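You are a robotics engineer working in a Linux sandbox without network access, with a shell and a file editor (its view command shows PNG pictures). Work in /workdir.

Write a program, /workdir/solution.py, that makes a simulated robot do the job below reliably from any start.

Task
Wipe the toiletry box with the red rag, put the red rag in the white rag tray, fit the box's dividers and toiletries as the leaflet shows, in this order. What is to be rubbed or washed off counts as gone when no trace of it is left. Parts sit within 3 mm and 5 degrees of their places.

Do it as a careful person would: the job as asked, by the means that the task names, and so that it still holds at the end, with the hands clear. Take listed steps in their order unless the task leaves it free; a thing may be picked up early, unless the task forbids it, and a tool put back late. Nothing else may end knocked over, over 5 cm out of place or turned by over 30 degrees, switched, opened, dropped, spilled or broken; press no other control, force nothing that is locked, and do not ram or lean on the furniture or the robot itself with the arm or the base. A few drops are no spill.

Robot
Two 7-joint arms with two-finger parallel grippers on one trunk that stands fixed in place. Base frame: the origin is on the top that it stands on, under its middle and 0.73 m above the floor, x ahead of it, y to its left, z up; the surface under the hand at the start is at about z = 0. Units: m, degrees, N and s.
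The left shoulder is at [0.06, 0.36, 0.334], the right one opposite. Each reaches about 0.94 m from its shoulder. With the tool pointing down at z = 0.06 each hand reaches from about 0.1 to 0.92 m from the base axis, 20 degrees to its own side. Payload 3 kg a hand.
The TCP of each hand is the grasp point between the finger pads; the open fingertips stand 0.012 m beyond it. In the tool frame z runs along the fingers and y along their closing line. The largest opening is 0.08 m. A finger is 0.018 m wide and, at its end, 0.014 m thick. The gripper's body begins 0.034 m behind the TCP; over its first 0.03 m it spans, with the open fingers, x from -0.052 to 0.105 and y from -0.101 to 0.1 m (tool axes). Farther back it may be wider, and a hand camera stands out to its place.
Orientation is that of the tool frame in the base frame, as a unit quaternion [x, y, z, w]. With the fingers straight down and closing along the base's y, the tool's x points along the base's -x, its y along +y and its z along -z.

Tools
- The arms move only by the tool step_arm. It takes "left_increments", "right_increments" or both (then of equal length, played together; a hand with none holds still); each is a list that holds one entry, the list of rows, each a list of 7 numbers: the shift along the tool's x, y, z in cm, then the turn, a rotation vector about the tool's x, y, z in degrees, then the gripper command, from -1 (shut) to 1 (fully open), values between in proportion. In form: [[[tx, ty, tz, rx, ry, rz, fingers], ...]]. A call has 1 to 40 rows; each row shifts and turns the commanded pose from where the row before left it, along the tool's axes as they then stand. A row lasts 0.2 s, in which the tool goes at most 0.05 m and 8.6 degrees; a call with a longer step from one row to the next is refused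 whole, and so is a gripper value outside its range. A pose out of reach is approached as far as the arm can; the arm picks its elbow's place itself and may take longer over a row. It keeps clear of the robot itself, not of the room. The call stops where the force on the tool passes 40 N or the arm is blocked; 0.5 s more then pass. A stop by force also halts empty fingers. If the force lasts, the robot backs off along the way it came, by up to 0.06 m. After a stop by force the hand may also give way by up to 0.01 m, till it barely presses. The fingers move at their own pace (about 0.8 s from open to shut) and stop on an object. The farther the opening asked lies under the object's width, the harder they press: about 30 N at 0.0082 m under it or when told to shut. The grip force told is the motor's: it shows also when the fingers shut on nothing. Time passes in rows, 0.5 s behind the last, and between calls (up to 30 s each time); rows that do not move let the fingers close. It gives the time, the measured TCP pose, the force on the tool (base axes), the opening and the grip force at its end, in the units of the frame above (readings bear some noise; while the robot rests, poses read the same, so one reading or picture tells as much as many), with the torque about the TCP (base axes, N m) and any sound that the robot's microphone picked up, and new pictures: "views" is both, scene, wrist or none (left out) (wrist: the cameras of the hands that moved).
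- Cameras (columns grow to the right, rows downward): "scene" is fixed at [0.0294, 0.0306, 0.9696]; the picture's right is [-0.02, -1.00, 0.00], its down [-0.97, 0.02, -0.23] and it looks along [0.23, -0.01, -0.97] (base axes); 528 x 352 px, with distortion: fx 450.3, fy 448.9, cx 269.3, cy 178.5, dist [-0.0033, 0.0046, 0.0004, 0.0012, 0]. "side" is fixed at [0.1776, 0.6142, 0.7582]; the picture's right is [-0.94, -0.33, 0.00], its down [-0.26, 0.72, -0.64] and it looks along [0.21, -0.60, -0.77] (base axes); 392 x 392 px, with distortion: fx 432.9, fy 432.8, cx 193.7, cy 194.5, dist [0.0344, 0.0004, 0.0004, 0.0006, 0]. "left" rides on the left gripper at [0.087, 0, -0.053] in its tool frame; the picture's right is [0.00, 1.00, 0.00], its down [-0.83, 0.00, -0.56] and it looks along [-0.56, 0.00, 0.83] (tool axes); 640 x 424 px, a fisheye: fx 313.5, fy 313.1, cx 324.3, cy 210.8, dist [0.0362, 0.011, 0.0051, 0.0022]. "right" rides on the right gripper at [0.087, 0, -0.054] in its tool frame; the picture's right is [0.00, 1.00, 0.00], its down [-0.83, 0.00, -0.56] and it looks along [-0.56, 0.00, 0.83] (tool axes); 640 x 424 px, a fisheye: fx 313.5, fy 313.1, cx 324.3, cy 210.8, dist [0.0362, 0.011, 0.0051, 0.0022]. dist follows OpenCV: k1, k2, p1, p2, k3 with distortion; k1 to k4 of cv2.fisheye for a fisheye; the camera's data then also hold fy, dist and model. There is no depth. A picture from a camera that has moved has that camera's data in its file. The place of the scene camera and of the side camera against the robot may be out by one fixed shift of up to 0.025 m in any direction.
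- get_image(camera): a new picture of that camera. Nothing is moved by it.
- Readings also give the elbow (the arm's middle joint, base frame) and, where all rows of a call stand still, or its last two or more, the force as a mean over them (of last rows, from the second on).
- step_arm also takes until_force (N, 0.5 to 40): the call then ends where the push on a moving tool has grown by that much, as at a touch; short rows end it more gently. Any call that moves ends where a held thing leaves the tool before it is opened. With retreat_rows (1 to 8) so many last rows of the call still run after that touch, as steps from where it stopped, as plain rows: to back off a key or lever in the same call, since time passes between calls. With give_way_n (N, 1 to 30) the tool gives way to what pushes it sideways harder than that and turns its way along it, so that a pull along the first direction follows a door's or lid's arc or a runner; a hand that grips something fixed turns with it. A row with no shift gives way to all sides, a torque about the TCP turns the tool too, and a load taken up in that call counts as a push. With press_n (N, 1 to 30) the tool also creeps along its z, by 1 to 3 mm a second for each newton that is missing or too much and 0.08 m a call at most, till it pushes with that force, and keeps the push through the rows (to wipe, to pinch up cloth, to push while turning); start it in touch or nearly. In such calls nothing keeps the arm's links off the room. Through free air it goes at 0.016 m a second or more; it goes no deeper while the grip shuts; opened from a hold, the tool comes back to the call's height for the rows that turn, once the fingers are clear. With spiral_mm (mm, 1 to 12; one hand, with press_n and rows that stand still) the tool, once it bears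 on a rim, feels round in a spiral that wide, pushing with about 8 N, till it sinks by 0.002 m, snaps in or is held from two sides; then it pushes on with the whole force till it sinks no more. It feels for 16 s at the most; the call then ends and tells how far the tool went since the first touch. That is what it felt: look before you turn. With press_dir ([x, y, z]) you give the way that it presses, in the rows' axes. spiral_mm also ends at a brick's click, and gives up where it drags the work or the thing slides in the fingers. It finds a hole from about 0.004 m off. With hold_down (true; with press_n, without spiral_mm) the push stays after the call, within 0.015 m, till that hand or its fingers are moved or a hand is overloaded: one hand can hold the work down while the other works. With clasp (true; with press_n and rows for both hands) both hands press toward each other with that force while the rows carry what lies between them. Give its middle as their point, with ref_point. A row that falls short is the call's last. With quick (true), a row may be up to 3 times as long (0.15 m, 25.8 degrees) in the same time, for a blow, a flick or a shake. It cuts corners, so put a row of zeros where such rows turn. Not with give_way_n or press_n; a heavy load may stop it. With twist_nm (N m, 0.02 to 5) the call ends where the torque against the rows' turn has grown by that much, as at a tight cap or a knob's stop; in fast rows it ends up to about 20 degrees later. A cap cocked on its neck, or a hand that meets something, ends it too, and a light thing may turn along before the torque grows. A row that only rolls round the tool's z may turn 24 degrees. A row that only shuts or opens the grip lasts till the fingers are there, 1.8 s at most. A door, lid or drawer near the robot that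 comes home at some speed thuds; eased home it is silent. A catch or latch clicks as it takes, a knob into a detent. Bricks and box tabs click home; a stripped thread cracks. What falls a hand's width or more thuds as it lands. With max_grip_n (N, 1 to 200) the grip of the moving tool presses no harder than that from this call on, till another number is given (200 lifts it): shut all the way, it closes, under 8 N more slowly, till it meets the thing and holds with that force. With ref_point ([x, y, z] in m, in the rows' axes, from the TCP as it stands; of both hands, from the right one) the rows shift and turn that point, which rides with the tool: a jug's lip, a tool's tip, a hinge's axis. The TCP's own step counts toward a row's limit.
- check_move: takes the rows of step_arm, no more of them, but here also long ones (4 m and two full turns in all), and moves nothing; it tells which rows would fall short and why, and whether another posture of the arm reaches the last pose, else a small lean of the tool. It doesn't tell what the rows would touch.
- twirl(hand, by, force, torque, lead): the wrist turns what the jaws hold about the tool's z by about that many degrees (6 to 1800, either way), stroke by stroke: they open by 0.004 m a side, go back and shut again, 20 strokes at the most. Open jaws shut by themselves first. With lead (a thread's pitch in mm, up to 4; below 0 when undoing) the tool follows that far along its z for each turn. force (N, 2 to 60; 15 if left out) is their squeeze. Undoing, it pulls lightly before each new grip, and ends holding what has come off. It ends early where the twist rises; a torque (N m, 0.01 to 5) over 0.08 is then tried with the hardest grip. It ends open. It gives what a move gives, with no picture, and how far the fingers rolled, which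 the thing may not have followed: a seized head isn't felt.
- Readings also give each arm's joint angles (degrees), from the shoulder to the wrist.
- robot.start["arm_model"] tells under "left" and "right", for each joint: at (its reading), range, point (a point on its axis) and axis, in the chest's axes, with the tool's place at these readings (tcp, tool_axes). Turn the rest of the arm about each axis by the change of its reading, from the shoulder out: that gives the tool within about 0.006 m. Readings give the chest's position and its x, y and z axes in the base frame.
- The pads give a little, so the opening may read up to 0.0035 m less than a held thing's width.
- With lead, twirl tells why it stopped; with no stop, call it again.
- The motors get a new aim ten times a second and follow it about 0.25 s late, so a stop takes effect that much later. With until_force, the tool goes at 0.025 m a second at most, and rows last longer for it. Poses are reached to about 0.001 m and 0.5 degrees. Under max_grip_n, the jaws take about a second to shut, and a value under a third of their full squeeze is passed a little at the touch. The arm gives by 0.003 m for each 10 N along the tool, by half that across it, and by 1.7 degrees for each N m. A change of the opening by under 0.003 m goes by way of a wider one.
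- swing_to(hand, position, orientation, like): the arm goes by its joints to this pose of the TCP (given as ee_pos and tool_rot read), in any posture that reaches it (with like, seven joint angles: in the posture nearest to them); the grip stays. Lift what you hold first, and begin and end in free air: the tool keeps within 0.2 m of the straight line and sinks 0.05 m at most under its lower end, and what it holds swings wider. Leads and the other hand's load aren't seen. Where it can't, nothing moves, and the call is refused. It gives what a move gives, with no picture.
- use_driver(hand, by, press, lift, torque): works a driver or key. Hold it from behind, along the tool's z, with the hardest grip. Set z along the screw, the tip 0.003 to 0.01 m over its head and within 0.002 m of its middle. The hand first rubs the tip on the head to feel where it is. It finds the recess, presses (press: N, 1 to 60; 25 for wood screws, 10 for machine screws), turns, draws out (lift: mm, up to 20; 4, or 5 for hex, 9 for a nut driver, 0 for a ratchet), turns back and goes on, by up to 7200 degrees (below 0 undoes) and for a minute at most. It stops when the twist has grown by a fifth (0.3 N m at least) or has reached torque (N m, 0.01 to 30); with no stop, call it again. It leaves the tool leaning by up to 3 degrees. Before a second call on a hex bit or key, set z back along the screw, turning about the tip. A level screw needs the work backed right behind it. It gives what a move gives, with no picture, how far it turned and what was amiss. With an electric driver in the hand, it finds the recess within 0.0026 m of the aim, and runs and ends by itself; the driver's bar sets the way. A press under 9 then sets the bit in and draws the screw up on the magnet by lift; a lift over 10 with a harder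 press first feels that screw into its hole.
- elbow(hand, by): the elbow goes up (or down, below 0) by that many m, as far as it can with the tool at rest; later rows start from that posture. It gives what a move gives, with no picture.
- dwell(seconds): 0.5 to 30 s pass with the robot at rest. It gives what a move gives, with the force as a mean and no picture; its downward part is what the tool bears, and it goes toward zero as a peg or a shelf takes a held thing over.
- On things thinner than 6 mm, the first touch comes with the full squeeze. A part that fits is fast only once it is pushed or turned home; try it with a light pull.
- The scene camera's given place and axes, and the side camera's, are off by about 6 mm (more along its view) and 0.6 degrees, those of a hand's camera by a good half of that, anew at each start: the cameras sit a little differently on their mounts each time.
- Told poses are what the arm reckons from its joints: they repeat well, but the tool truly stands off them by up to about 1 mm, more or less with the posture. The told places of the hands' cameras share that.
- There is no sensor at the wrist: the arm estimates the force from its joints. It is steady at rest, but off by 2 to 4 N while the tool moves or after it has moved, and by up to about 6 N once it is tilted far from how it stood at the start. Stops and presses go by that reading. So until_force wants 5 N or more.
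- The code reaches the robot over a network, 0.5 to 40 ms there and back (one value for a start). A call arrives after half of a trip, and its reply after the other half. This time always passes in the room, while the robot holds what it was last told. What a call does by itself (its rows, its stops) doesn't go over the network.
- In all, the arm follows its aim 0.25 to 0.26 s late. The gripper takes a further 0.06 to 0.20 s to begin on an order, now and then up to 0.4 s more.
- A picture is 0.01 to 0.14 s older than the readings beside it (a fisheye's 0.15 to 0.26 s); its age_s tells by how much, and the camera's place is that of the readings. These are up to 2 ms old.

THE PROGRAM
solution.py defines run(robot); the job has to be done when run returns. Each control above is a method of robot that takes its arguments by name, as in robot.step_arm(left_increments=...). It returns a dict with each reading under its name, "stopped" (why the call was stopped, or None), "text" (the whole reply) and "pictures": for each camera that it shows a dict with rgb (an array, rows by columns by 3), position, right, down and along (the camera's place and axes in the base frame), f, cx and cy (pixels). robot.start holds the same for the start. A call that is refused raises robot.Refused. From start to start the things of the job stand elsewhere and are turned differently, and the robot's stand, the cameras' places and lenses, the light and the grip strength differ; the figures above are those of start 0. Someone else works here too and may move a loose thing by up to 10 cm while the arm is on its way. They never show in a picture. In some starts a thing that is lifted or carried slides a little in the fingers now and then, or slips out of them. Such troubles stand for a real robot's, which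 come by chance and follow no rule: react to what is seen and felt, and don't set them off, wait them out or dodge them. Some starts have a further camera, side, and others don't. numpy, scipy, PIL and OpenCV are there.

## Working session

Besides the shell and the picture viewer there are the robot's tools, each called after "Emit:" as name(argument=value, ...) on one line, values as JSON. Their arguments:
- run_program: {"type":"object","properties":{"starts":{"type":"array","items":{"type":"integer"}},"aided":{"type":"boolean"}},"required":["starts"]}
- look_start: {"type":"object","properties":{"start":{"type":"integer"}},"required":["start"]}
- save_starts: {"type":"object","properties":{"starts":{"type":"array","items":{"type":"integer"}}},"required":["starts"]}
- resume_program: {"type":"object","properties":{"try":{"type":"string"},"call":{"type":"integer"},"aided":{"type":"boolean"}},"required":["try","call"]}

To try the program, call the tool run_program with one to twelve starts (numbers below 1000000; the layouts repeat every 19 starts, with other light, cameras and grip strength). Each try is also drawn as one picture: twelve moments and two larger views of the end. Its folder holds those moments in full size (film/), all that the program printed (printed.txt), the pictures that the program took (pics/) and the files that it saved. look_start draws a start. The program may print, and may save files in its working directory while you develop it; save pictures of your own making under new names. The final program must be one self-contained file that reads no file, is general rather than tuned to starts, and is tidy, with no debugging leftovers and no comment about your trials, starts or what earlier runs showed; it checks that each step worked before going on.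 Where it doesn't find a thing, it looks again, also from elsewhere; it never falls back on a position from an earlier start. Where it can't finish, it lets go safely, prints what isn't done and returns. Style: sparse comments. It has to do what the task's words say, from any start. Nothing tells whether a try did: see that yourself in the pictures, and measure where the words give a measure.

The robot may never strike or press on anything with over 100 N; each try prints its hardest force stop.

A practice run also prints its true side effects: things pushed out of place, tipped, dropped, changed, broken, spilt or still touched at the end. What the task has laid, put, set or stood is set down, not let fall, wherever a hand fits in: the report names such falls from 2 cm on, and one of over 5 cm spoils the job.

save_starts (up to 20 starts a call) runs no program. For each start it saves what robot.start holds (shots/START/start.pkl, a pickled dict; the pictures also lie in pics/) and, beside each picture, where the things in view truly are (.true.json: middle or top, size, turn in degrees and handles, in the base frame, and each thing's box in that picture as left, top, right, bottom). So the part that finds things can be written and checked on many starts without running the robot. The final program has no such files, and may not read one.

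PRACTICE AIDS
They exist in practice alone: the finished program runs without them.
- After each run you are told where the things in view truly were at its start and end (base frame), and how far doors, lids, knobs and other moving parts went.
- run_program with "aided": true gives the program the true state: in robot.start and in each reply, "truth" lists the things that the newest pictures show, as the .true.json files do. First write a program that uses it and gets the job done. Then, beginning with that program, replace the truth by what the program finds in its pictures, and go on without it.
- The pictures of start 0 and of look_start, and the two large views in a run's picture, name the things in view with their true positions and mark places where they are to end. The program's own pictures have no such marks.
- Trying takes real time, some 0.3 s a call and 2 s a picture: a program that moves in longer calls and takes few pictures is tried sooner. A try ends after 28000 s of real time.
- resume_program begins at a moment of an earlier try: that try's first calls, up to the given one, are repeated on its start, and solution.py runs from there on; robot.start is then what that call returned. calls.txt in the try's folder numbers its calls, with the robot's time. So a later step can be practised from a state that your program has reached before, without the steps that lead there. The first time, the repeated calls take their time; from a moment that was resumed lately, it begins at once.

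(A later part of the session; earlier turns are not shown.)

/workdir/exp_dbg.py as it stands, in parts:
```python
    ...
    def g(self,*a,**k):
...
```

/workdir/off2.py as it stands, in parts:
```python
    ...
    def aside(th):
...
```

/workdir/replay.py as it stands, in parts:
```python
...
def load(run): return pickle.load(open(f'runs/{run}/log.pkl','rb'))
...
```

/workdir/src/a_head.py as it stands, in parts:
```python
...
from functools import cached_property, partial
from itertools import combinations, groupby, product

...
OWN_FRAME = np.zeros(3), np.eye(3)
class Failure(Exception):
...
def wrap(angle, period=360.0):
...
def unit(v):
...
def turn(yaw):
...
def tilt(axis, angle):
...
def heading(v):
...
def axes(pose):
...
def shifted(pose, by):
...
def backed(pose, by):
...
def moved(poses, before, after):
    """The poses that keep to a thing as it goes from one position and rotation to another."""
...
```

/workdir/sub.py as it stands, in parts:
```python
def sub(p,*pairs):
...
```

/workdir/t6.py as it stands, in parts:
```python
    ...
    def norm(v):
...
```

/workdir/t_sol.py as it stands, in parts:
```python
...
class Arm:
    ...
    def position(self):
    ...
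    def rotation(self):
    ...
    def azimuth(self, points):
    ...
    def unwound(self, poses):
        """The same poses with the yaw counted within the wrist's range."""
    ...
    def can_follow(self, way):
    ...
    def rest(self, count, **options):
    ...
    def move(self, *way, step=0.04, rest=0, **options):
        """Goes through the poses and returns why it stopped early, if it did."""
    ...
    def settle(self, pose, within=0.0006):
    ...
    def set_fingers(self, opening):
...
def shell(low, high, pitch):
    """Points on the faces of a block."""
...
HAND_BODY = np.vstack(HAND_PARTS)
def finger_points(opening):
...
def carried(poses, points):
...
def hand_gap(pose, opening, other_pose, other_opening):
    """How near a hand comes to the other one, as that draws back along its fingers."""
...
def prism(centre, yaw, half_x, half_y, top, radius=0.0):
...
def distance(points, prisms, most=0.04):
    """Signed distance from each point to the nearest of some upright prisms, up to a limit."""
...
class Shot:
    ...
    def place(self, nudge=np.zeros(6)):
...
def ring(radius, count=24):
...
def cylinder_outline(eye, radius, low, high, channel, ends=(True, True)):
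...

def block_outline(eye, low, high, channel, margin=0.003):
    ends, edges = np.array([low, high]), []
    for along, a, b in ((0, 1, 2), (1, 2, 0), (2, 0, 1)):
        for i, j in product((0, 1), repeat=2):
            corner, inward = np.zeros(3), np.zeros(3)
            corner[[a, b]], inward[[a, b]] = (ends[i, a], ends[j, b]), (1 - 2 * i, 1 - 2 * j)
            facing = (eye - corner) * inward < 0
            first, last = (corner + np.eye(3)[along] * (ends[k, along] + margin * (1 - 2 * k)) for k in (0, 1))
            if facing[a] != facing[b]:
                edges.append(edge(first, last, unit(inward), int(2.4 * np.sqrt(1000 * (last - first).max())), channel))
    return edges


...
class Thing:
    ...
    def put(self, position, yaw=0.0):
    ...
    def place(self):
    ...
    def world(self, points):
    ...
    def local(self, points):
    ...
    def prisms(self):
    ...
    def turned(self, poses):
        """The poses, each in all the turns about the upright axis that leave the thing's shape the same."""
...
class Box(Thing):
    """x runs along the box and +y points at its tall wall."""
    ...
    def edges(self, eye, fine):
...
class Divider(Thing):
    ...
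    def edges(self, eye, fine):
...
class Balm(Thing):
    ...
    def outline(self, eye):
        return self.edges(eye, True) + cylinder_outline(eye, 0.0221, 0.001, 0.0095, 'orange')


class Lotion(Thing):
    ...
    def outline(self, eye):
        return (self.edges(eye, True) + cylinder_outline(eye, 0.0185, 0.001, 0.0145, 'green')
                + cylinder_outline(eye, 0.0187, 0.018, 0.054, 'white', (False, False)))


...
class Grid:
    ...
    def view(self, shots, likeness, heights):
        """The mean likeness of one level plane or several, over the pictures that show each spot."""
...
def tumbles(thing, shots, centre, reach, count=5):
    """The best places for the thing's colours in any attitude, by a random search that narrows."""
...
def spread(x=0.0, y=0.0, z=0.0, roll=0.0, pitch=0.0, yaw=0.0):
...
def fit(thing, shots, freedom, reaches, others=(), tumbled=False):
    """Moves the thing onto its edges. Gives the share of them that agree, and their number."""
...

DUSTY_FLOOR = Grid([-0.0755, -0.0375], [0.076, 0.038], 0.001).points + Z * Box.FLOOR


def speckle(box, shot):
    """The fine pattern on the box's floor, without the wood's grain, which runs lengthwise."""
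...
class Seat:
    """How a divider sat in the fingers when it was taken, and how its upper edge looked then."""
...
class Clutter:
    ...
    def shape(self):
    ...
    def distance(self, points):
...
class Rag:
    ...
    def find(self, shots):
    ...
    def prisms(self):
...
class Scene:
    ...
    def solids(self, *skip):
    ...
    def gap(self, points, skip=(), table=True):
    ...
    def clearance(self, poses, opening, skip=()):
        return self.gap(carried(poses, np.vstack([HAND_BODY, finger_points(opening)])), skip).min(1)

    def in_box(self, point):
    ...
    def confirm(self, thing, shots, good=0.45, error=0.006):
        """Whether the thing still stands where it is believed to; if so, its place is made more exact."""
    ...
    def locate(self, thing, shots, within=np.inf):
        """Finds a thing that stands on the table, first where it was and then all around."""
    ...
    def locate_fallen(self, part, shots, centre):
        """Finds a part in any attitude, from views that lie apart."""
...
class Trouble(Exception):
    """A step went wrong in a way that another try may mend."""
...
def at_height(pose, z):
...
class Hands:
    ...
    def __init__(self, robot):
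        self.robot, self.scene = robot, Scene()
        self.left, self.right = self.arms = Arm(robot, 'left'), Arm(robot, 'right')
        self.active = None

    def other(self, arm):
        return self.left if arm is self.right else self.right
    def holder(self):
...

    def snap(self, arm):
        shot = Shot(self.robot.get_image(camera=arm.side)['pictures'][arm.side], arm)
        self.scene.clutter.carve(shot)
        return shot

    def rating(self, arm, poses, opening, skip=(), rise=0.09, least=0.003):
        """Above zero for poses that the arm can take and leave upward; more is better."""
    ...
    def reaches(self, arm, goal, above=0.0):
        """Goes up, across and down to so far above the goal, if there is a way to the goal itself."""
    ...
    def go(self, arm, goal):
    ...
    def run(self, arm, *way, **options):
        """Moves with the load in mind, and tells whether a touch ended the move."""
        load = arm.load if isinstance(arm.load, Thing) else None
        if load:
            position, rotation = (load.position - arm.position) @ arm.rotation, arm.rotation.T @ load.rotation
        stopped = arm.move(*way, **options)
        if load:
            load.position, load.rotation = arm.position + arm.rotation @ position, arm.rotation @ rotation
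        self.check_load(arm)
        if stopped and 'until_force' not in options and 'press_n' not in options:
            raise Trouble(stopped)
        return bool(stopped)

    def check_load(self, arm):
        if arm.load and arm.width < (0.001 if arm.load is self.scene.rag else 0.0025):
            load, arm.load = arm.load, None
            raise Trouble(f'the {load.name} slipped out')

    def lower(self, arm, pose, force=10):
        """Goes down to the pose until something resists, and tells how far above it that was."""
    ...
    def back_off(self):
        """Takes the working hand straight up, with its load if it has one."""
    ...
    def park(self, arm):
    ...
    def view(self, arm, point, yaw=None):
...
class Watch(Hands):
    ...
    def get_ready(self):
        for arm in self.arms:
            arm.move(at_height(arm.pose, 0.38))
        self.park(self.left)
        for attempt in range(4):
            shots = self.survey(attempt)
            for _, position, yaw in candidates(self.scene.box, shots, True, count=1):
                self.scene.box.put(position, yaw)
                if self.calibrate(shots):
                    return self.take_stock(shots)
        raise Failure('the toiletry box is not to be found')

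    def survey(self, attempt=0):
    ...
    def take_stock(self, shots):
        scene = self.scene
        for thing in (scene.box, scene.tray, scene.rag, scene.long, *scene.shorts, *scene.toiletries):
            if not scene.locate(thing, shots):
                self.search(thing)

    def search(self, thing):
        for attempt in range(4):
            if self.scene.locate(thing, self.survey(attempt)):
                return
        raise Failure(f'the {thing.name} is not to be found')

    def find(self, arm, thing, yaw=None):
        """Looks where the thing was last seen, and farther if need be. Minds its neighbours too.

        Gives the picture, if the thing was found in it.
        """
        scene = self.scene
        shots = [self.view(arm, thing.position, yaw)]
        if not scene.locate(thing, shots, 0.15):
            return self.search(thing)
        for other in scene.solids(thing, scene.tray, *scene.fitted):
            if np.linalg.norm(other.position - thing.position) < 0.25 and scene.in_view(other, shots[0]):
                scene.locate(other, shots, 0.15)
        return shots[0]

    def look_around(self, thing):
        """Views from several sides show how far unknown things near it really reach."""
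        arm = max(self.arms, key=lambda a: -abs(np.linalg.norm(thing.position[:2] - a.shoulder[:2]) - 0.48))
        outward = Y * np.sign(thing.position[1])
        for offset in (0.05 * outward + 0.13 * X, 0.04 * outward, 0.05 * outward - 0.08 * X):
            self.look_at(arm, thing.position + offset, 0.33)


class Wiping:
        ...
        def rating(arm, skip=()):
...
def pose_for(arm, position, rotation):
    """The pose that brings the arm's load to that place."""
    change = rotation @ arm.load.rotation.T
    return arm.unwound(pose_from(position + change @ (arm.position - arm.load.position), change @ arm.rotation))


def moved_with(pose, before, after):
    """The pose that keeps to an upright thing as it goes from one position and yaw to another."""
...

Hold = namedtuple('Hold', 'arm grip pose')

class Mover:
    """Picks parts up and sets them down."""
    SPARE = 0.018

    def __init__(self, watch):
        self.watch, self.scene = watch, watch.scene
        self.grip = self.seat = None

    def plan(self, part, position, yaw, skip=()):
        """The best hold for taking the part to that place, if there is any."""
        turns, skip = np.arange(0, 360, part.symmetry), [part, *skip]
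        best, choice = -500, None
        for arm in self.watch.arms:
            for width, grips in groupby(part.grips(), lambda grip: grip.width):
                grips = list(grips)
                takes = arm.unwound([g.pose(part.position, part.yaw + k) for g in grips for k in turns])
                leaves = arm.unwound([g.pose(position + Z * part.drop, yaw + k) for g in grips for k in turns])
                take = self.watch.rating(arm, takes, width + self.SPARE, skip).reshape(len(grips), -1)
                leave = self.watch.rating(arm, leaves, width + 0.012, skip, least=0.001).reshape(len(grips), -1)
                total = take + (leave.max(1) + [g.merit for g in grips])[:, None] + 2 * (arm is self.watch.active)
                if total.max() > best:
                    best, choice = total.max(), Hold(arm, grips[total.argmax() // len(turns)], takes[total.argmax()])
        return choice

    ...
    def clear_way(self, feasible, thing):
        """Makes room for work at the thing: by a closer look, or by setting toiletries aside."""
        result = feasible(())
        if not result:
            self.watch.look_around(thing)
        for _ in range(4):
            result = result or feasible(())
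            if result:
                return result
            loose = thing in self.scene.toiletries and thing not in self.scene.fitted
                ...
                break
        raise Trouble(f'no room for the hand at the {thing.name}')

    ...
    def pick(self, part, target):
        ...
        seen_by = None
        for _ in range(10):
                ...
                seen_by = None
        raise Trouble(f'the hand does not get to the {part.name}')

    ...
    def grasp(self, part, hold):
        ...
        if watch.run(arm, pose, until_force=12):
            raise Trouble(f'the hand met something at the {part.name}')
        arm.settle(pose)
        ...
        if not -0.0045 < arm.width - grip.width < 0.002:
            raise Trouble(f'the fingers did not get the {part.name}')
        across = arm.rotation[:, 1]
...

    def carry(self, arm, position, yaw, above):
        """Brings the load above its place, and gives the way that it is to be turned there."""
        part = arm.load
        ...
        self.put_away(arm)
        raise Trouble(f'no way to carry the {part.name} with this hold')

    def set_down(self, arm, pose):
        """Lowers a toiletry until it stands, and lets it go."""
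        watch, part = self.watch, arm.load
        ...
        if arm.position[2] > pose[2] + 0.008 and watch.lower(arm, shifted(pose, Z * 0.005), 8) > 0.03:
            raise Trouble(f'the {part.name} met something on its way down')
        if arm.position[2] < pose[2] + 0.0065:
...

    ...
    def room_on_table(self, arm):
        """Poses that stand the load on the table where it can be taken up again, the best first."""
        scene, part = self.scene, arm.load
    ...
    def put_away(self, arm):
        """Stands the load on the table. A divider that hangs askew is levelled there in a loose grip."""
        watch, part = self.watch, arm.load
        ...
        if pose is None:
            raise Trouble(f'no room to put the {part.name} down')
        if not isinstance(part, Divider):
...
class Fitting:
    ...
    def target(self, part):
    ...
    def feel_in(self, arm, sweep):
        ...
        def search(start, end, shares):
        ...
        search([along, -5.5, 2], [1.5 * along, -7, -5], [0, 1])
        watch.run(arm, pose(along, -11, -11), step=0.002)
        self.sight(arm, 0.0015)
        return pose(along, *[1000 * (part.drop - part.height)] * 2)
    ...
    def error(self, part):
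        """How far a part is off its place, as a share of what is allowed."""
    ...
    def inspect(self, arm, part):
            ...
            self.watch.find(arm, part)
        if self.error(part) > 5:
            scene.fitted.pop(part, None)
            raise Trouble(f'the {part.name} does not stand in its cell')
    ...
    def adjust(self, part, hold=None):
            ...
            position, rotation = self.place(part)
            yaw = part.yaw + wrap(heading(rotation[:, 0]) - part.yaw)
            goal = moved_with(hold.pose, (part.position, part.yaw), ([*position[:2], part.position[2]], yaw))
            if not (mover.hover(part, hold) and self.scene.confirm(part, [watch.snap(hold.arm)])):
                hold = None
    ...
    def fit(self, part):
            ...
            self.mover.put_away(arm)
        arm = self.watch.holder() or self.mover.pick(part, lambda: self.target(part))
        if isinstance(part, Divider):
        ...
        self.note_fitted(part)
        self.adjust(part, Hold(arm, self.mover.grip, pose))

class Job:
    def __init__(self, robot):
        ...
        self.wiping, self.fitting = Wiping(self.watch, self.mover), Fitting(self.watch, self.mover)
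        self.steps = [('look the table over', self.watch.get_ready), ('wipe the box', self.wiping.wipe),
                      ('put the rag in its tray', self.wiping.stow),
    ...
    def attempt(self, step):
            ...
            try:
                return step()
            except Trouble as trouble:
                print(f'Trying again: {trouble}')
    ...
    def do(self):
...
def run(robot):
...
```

View /workdir/v/m.png

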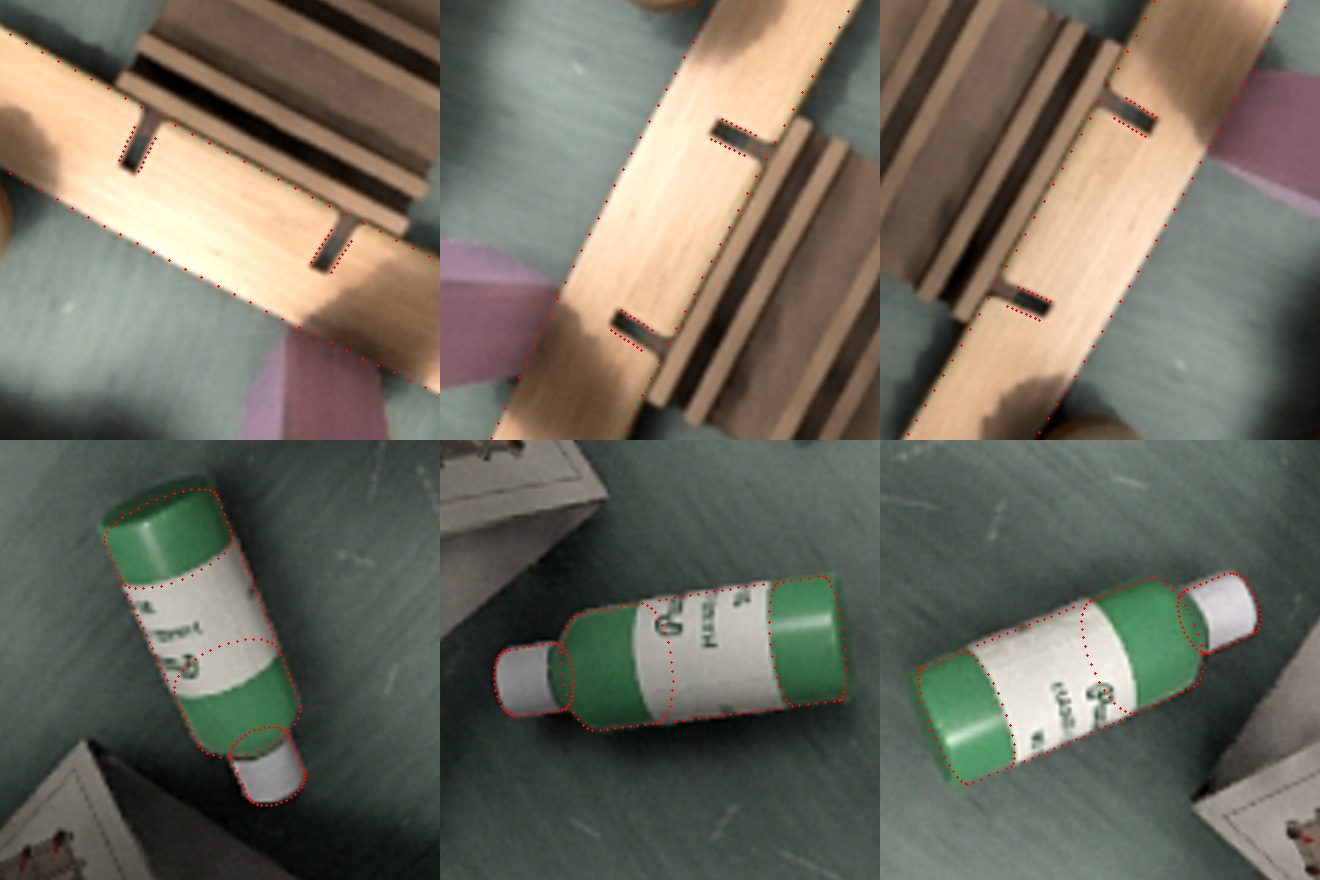

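```bash
cd /workdir; python3 - <<'E'
from sub import *
sub('src/e_things.py',
('''def block_outline(''','''def border(eye, radius, height, inward, channel):
    """The near half of a line that runs round a cylinder."""
    out = ring(1, 36)
    out = out[out @ unit(eye * [1, 1, 0]) > 0.35]
    return out * radius + Z * height, np.cross(Z, out), np.tile(inward, (len(out), 1)), channel


def block_outline('''),
('''        return self.edges(eye, True) + cylinder_outline(eye, 0.0221, 0.001, 0.0095, 'orange')
''','''        return [*cylinder_outline(eye, 0.0227, 0.05, 0.0665, 'orange', (False, True)),
                *cylinder_outline(eye, 0.0221, 0.001, 0.0095, 'orange', (True, False)),
                *cylinder_outline(eye, 0.0222, 0.013, 0.04, 'grey', (False, False)),
                border(eye, 0.0222, 0.0438, Z, 'orange'), border(eye, 0.0222, 0.01, -Z, 'orange')]
'''),
('''        return (self.edges(eye, True) + cylinder_outline(eye, 0.0185, 0.001, 0.0145, 'green')
                + cylinder_outline(eye, 0.0187, 0.018, 0.054, 'white', (False, False)))
''','''        return [*cylinder_outline(eye, 0.0107, 0.094, 0.109, 'white', (False, True)),
                *cylinder_outline(eye, 0.0185, 0.059, 0.08, 'green', (False, False)),
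                *cylinder_outline(eye, 0.0187, 0.018, 0.054, 'white', (False, False)),
                *cylinder_outline(eye, 0.0182, 0.0005, 0.0145, 'green', (True, False)),
                border(eye, 0.0187, 0.0575, -Z, 'white'), border(eye, 0.0187, 0.0155, Z, 'white')]
'''))
sub('src/h_hands.py',
('''        self.active = None

    def other''','''        self.active = self.dropped = None

    def other'''),
('''            load, arm.load = arm.load, None
            raise Trouble(f'the {load.name} slipped out')
''','''            self.dropped, arm.load = arm.load, None
            self.dropped.position = arm.position * [1, 1, 0]
            raise Trouble(f'the {self.dropped.name} slipped out')
'''),
('''            position, rotation = (load.position - arm.position) @ arm.rotation, arm.rotation.T @ load.rotation
''','''            position, rotation = (load.position - arm.position) @ arm.rotation, arm.rotation.T @ load.rotation
'''),
('''    def snap(self, arm):''','''    def handiest(self, point):
        return min(self.arms, key=lambda arm: abs(np.linalg.norm(point[:2] - arm.shoulder[:2]) - 0.48)
                   + bool(arm.load))

    def snap(self, arm):'''))
sub('src/g_scene.py',('''        return self.gap(carried(poses, np.vstack([HAND_BODY, finger_points(opening)])), skip).min(1)
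''','''        points = carried(poses, np.vstack([HAND_BODY, finger_points(opening)]))
        body, fingers = np.split(points[..., 2], [len(HAND_BODY)], 1)
        return np.minimum.reduce([self.gap(points, skip, False).min(1), body.min(1), 6 * fingers.min(1) + 0.009])
'''))
sub('src/i_watch.py',
('''        for attempt in range(4):
            if self.scene.locate(thing, self.survey(attempt)):
                return
        raise Failure(f'the {thing.name} is not to be found')
''','''        scene = self.scene
        may_fall = thing in scene.parts and thing.position is not None
        if may_fall and self.examine(thing, thing.position):
            return
        for attempt in range(4):
            shots = self.survey(attempt)
            if scene.locate(thing, shots):
                return
            for _, middle, _ in tumbles(thing, shots, np.array([0.33, 0]), 0.45, 2) if may_fall else []:
                if self.examine(thing, middle):
                    return
        raise Failure(f'the {thing.name} is not to be found')

    def examine(self, part, point):
        """Looks for a part near the point from three sides, be it standing or not. Minds what it may have hit."""
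        scene, point = self.scene, point * [1, 1, 0]
        arm = self.handiest(point)
        yaw = arm.azimuth(point)
        shots = [self.view(arm, point + offset, yaw) for offset in ring(0.07, 3) @ turn(yaw + 180).T]
        scene.locate(scene.box, shots, 0.15)
        for other in scene.solids(part, scene.box, scene.tray, *scene.fitted):
            if np.linalg.norm(other.position - point) < 0.2 and not scene.locate(other, shots, 0.06):
                scene.locate_fallen(other, shots, other.position)
        scene.fitted.pop(part, None)
        return scene.locate_fallen(part, shots, point) or scene.locate(part, shots, 0.2)

    def find_dropped(self):
        if self.dropped in self.scene.parts:
            self.dropped.put(self.dropped.position, self.dropped.yaw)
            self.search(self.dropped)
        self.dropped = None
'''),
('''        arm = max(self.arms, key=lambda a: -abs(np.linalg.norm(thing.position[:2] - a.shoulder[:2]) - 0.48))
''','''        arm = self.handiest(thing.position)
'''),
("        shots = [self.view(arm, thing.position, yaw)]\n","        shots = [self.view(arm, thing.world(thing.middle) * [1, 1, 0] if thing in scene.parts else thing.position, yaw)]\n"),
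)
E
cat > src/k_move.py <<'E'


def pose_for(arm, position, rotation):
    """The pose that brings the arm's load to that place."""
    return arm.unwound(moved(arm.pose, arm.load.place, (position, rotation)))


def holds_well(arm, grip):
    return -0.0045 < arm.width - grip.width < 0.002


Hold = namedtuple('Hold', 'arm grip pose')


class Mover:
    """Picks parts up and sets them down."""
    SPARE = 0.018

    def __init__(self, watch):
        self.watch, self.scene = watch, watch.scene
        self.hold = self.seat = None

    def rate(self, arm, part, grips, place, spare, skip, least=0.003):
        """The poses of the grips at a place, in all their turns, and the rating of each."""
        poses = arm.unwound(moved(part.turned(np.array([g.pose for g in grips])), OWN_FRAME, place))
        ratings = np.full(poses.shape[:2], -1000.0)
        widths = np.array([g.width for g in grips])
        for width in set(widths):
            chosen = (widths == width)[:, None] & (axes(poses)[..., 2, 2] < -0.28)
            if chosen.any():
                ratings[chosen] = self.watch.rating(arm, poses[chosen], width + spare, [part, *skip], least=least)
        return poses, ratings

    def plan(self, part, position, yaw, skip=()):
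        """The best hold for taking the part to that place, if there is any."""
        best, choice = -500, None
        for arm in self.watch.arms:
            takes, take = self.rate(arm, part, part.grips, part.place, self.SPARE, skip)
            leave = self.rate(arm, part, part.grips, (position + Z * part.drop, turn(yaw)), 0.012, skip, 0.001)[1]
            total = take + (leave.max(1) + [g.merit for g in part.grips])[:, None] + 2 * (arm is self.watch.active)
            i, j = np.unravel_index(total.argmax(), total.shape)
            if total[i, j] > best:
                best, choice = total[i, j], Hold(arm, part.grips[i], takes[i, j])
        return choice

    def blockers(self, feasible, thing):
        scene = self.scene
        loose = [t for t in (scene.toiletries if thing.upright else scene.parts[::-1])
                 if t not in scene.fitted and t is not thing and t.upright
                 and (thing.upright or np.linalg.norm(t.position - thing.position) < 0.25)]
        return next((skip for n in (1, 2, 3) for skip in combinations(loose, n) if feasible(skip)), ())

    def clear_way(self, feasible, thing):
        """Makes room for work at the thing: by a closer look, or by setting parts aside."""
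        result = feasible(())
        if not result:
            self.watch.look_around(thing)
        for _ in range(4):
            result = result or feasible(())
            if result:
                return result
            loose = thing in self.scene.toiletries and thing not in self.scene.fitted and thing.upright
            if not any(self.set_aside(other) for other in [*self.blockers(feasible, thing), *[thing] * loose]):
                break
        raise Trouble(f'no room for the hand at the {thing.name}')

    def free_spots(self, thing):
        scene = self.scene
        spots = Grid([0.16, -0.3], [0.48, 0.4], 0.02).points.reshape(-1, 3)
        room = np.minimum(scene.gap(spots + Z * 0.03, [thing]), distance(spots, scene.rag.prisms()))
        slack = distance(spots, [prism(scene.box.position, scene.box.yaw, Box.L + 0.04, Box.W + 0.01, 1)], 1) - 0.06
        for other in scene.solids(thing, scene.box, scene.tray, *scene.fitted):
            apart = 0.15 if isinstance(other, Divider) or not other.upright else 0.1
            slack = np.minimum(slack, np.linalg.norm(spots - other.world(other.middle) * [1, 1, 0], axis=1) - apart)
        for arm in self.watch.arms:
            slack = np.minimum(slack, np.linalg.norm(spots[:, :2] - arm.shoulder[:2], axis=1) - 0.3)
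        away = np.linalg.norm(spots - thing.position, axis=1)
        usable = (room > thing.width / 2 + 0.014) & (slack > -0.04) & (away > 0.04)
        return spots[usable][np.argsort((away - 10 * np.minimum(slack, 0.01))[usable])]

    def set_aside(self, thing):
        for spot in self.free_spots(thing)[:40:4]:
            if self.plan(thing, spot, thing.yaw):
                arm = self.pick(thing, lambda skip: self.plan(thing, spot, thing.yaw, skip))
                if isinstance(thing, Divider):
                    self.put_away(arm)
                else:
                    self.set_down(arm, pose_for(arm, *self.carry(arm, spot, thing.yaw, 0.04)))
                return True
        return False

    def pick(self, part, plan):
        """Takes up a part with a hold that the plan gives, after a last look from close by."""
        seen_by, upright = None, part.upright
        for _ in range(10):
            if part.upright != upright:
                raise Trouble(f'the {part.name} is not as it was')
            hold, before = self.clear_way(plan, part), part.place
            if seen_by is not hold.arm:
                self.watch.find(hold.arm, part, hold.pose[3])
                seen_by = hold.arm
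            elif self.hover(part, hold):
                if not upright or self.scene.confirm(part, [self.watch.snap(hold.arm)]):
                    self.grasp(part, hold._replace(pose=hold.arm.unwound(moved(hold.pose, before, part.place))))
                    self.watch.run(hold.arm, shifted(hold.arm.pose, Z * 0.025), step=0.008)
                    return hold.arm
                seen_by = None
        raise Trouble(f'the hand does not get to the {part.name}')

    def hover(self, part, hold):
        hold.arm.opening = hold.grip.width + self.SPARE
        return self.watch.reaches(hold.arm, hold.pose, max(part.top - hold.pose[2], 0) + 0.03)

    def grasp(self, part, hold):
        watch, (arm, grip, pose) = self.watch, hold
        watch.run(arm, shifted(pose, Z * 0.03), step=0.02)
        if watch.run(arm, pose, until_force=12):
            if not part.upright:
                arm.refused.append(pose)
            raise Trouble(f'the hand met something at the {part.name}')
        arm.settle(pose)
        arm.set_fingers(0)
        if not holds_well(arm, grip):
            raise Trouble(f'the fingers did not get the {part.name}')
        across = arm.rotation[:, 1]
        touched = part.world([0, 0, part.middle[2] if grip.width == part.height else part.local(arm.position)[2]])
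        if grip.width == part.width and part.upright and not part.is_round:
            part.put(part.position, part.yaw + wrap(heading(across) - 90 - part.yaw, part.symmetry))
        part.position = part.position - across * (across @ (touched - arm.position))
        arm.load, self.hold, part.foot = part, hold, 0.0
        self.scene.fitted.pop(part, None)
        if isinstance(part, Divider) and part.upright:
            shot = watch.snap(arm)
            centre_camera(part, shot)
            self.seat = Seat(part, shot)

    def carry(self, arm, position, yaw, above):
        """Brings the load above its place, and gives the way that it is to be turned there."""
        part = arm.load
        rotations = [turn(yaw + k) for k in range(0, 360, part.symmetry)]
        poses = np.array([pose_for(arm, position + Z * part.drop, rotation) for rotation in rotations])
        ratings = self.watch.rating(arm, poses, arm.width + 0.014, [part], least=-0.002)
        ratings -= 0.02 * abs(poses[:, 3] - arm.angles[0])
        for k in np.argsort(-ratings)[:6]:
            if ratings[k] > -500 and self.watch.reaches(arm, poses[k], above):
                return position, rotations[k]
        self.put_away(arm)
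        raise Trouble(f'no way to carry the {part.name} with this hold')

    def set_down(self, arm, pose, doubt=0.0):
        """Lowers a toiletry until it stands, and lets it go."""
        watch, part = self.watch, arm.load
        level = (part.position + pose[:3] - arm.position)[2]
        if arm.position[2] > pose[2] + 0.008 and watch.lower(arm, shifted(pose, Z * 0.005), 8) > 0.03:
            raise Trouble(f'the {part.name} met something on its way down')
        if arm.position[2] < pose[2] + 0.0065:
            arm.settle(shifted(pose, Z * 0.004), 0.0005)
            watch.run(arm, shifted(pose, -Z * (0.003 + doubt)), step=0.002, until_force=6)
        part.put([*(part.position + pose[:3] - arm.position)[:2], level], part.yaw)
        self.let_go(arm)

    def let_go(self, arm):
        part, arm.load = arm.load, None
        arm.set_fingers(arm.width + 0.014)
        self.watch.run(arm, at_height(arm.pose, part.top + 0.03), step=0.02)

    def room_on_table(self, arm):
        """Poses that stand the load on the table where it can be taken up again, the best first."""
        scene, part = self.scene, arm.load
        spots = Grid([0.14, -0.4], [0.55, 0.45], 0.02).points.reshape(-1, 3)
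        fallen = [p for other in scene.parts if other is not part and not other.upright for p in other.prisms()]
        spots = spots[distance(spots, fallen, 0.2) > 0.13]
        half = np.array(part.blocks[0][1]) * [1, 1, 0] + [0.012, 0, 0]
        outline = shell(Z * 0.005 - half, Z * 0.005 + half, 0.02)
        poses, merits = [], []
        for yaw in range(0, 360, 15):
            points = spots[:, None] + outline @ turn(yaw).T
            room = np.minimum(scene.gap(points, [part], table=False), distance(points, scene.rag.prisms())).min(1)
            pose = moved(arm.pose, part.place, (0 * Z, turn(yaw)))
            poses += [shifted(pose, spot) for spot in spots[room > 0.015]]
            merits += list((300 * room - 25 * np.linalg.norm(spots - part.position, axis=1))[room > 0.015])
        if not poses:
            return []
        poses = arm.unwound(poses)
        ratings = self.watch.rating(arm, poses, arm.width + 0.02, [part], least=0.004) + merits
        return poses[[k for k in np.argsort(-ratings)[:60:6] if ratings[k] > -500]]

    def put_away(self, arm):
        """Stands the load on the table. A divider that hangs askew is levelled there in a loose grip."""
        watch, part = self.watch, arm.load
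        watch.back_off()
        pose = next((pose for pose in self.room_on_table(arm) if watch.reaches(arm, pose, 0.08)), None)
        if pose is None:
            raise Trouble(f'no room to put the {part.name} down')
        if not isinstance(part, Divider):
            return self.set_down(arm, pose, 0.004)
        spot = (part.position + pose[:3] - arm.position) * [1, 1, 0]
        watch.lower(arm, shifted(pose, Z * 0.004), 6)
        arm.move(at_height(pose, 0.022), step=0.003, until_force=14, max_grip_n=6)
        arm.rest(1, max_grip_n=200)
        part.put(spot, part.yaw)
        self.let_go(arm)
E
cat > src/m_rescue.py <<'E'


class Rescue:
    """Stands up parts that have fallen, passing them from hand to hand where one hold will not do."""

    def __init__(self, watch, mover):
        self.watch, self.mover, self.scene = watch, mover, watch.scene

    @staticmethod
    def handovers(pose):
        """How often a part that is held like this must change hands before it can be stood on the table."""
        down = -axes(pose)[2, 2]
        if down > 0.6 and carried(pose, HAND_BODY)[..., 2].min() > 0.006:
            return 0
        return 1 if down > -0.5 else 2

    def partners(self, part, pose, width):
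        """The grips by which the other hand can take over with gain, the best first."""
        for grip in sorted([*part.grips, *part.odd_grips], key=lambda g: 100 * self.handovers(g.pose) - g.merit):
            if self.handovers(grip.pose) >= self.handovers(pose):
                break
            for other in part.turned(grip.pose[None])[0, ::max(1, 45 // part.symmetry)]:
                wide, other_wide = width + 0.02, grip.width + 0.02
                if (abs(axes(pose)[:, 2] @ axes(other)[:, 2] + 0.1) < 0.55
                        and hand_gap(pose, wide, other, other_wide) > 0.012
                        and hand_gap(other, other_wide, pose, wide) > 0.012):
                    yield grip._replace(pose=other)

    def plan(self, part, skip):
        grips, choices = part.odd_grips, []
        merits = np.array([g.merit - 14 * self.handovers(g.pose) for g in grips])
        for arm in self.watch.arms:
            poses, ratings = self.mover.rate(arm, part, grips, part.place, Mover.SPARE, skip, 0.001)
            ratings += merits[:, None] - 12 * abs(axes(poses)[..., 2, 1] + 0 * merits[:, None]) * part.is_round
            choices += [(row.max(), Hold(arm, grip, turns[row.argmax()]))
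                        for grip, turns, row in zip(grips, poses, ratings) if row.max() > -500]
        for _, hold in sorted(choices, key=lambda choice: -choice[0])[:12]:
            if not self.handovers(hold.grip.pose) or any(self.partners(part, hold.grip.pose, hold.grip.width)):
                return hold

    def meetings(self, giver, grip):
        """Poses of the giver from which the other hand can take that grip, each hand leaning to its own side."""
        part, taker = giver.load, self.watch.other(giver)
        both = np.array([giver.pose, moved(grip.pose, OWN_FRAME, part.place)])
        backs = -axes(both)[:, :, 2]
        up, side = unit(backs[0] + backs[1]), unit(backs[0] - backs[1]) * giver.sign
        before = both[:, :3].mean(0), np.stack([np.cross(side, up), side, up], 1)
        pairs = np.array([moved(both, before, (np.array(point), turn(yaw) @ tilt('y', lean)))
                          for point in product((0.32, 0.39, 0.46), (-0.04, 0.04, 0.12), (0.26, 0.31))
                          for yaw in (0, -25, 25) for lean in (0, -20, 20)])
        ratings = 0
        for arm, poses, width in ((giver, pairs[:, 0], giver.width), (taker, pairs[:, 1], grip.width)):
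            ratings += np.minimum(*(self.watch.rating(arm, arm.unwound(p), width, [part], 0, 0.03)
                                    for p in (poses, backed(poses, 0.1))))
        return [pairs[k, 0] for k in np.argsort(-ratings)[:12:4] if ratings[k] > 0]

    def take_over(self, giver, grip):
        watch, part, taker = self.watch, giver.load, self.watch.other(giver)
        pose = taker.unwound(moved(grip.pose, OWN_FRAME, part.place))
        taker.opening, watch.active = grip.width + 0.02, taker
        if not watch.reaches(taker, backed(pose, 0.1)):
            watch.active = giver
            return False
        if taker.can_follow([pose]) and not watch.run(taker, backed(pose, 0.03), pose, until_force=12):
            taker.settle(pose, 0.001)
            taker.set_fingers(0)
            if holds_well(taker, grip):
                giver.load, taker.load = None, part
        empty = giver if taker.load else taker
        empty.set_fingers(max(empty.width + 0.02 * (empty.opening < 0.001), empty.opening))
        watch.active = empty
        watch.run(empty, backed(empty.pose, 0.1), step=0.012)
        watch.park(empty)
        watch.active = watch.other(empty)
        return empty is giver

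    def hand_over(self, giver):
        part = giver.load
        held = moved(giver.pose, part.place, OWN_FRAME)
        for grip in islice(self.partners(part, held, giver.width), 0, 12, 2):
            for pose in self.meetings(giver, grip):
                if self.watch.reaches(giver, pose) and self.take_over(giver, grip):
                    return
        raise Trouble(f'the other hand cannot take over the {part.name}')

    def stand_up(self, part):
        arm = self.watch.holder() or self.mover.pick(part, partial(self.plan, part))
        while self.handovers(moved(arm.pose, part.place, OWN_FRAME)):
            self.hand_over(arm)
            arm = self.watch.holder()
        self.mover.put_away(arm)

    def tidy(self):
        self.watch.find_dropped()
        for part in sorted(self.scene.parts, key=lambda p: not any(arm.load is p for arm in self.watch.arms)):
            if part.position is not None and not part.upright:
                self.stand_up(part)
E
python3 - <<'E'
from sub import *
sub('src/m_rescue.py',(" + 0 * merits[:, None])",")"))
sub('src/a_head.py',('combinations, groupby, product','combinations, islice, product'))
sub('src/f_find.py',('''


DUSTY_FLOOR''','''

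def centre_camera(divider, shot):
    """Corrects the camera's mount by a divider that is known to lie midway between the fingers."""
    before = divider.place
    share = fit(divider, [shot], spread(y=0.003, z=0.0004, yaw=0.5), (14, 8, 4, 2.5, 1.5))[0]
    offset = (divider.position - before[0]) @ shot.tool[:, 1]
    divider.position, divider.rotation = before
    if share > 0.4 and abs(offset) < 0.0025:
        shot.arm.mount[0] -= 0.8 * offset
        shot.place()


DUSTY_FLOOR'''))
sub('src/l_fit.py',
('''        watch.run(arm, pose(along, -11, -11), step=0.002)
''','''        watch.run(arm, pose(along, -11, -11), step=0.002, until_force=10)
'''),
('''            goal = moved_with(hold.pose, (part.position, part.yaw), ([*position[:2], part.position[2]], yaw))
''','''            goal = hold.arm.unwound(moved(hold.pose, part.place, (np.r_[position[:2], part.position[2]], rotation)))
'''),
('''            yaw = part.yaw + wrap(heading(rotation[:, 0]) - part.yaw)
''',''),
('self.mover.pick(part, lambda: self.target(part))','self.mover.pick(part, lambda skip: self.mover.plan(part, *self.target(part), skip))'),
('Hold(arm, self.mover.grip, pose)','self.mover.hold._replace(pose=pose)'),
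('''        if self.error(part) > 5:
''','''        if self.error(part) > 5 or not part.upright:
'''))
sub('src/n_run.py',
('''        self.steps = [''','''        self.rescue = Rescue(self.watch, self.mover)
        self.steps = ['''),
('''            try:
                return step()''','''            try:
                self.rescue.tidy()
                return step()'''))
E
cat src/*.py > t_sol.py; python3 -c "import t_sol"
```

```text
(no output)
```

```bash
cd /workdir; ls; wc -l src/*.py
```

```text
data.py
dbg.py
dust.py
ex1_body.py
ex2_body.py
ex3_body.py
ex4_body.py
ex5_body.py
ex6_body.py
ex7_body.py
exp_a.py
exp_b.py
exp_c.py
exp_collect.py
exp_dbg.py
exp_div.py
exp_post.py
explib.py
fitgeo.py
floor.py
held.py
mont.py
off.py
off2.py
off3.py
pics
prep.py
rep.py
replay.py
runs
shots
showlog.py
solution.py
src
src_020
src_021
start0
sub.py
t1.py
t10.py
t11.py
t2.py
t3.py
t4.py
t5.py
t6.py
t7.py
t8.py
t9.py
t_sol.py
test_vis.py
tune.py
v
vis0.py
vis1.py
    81 src/a_head.py
   138 src/b_arm.py
    78 src/c_space.py
   120 src/d_shot.py
   383 src/e_things.py
   259 src/f_find.py
   176 src/g_scene.py
   163 src/h_hands.py
    96 src/i_watch.py
   146 src/j_wipe.py
   202 src/k_move.py
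   177 src/l_fit.py
    97 src/m_rescue.py
    43 src/n_run.py
  2159 total
```

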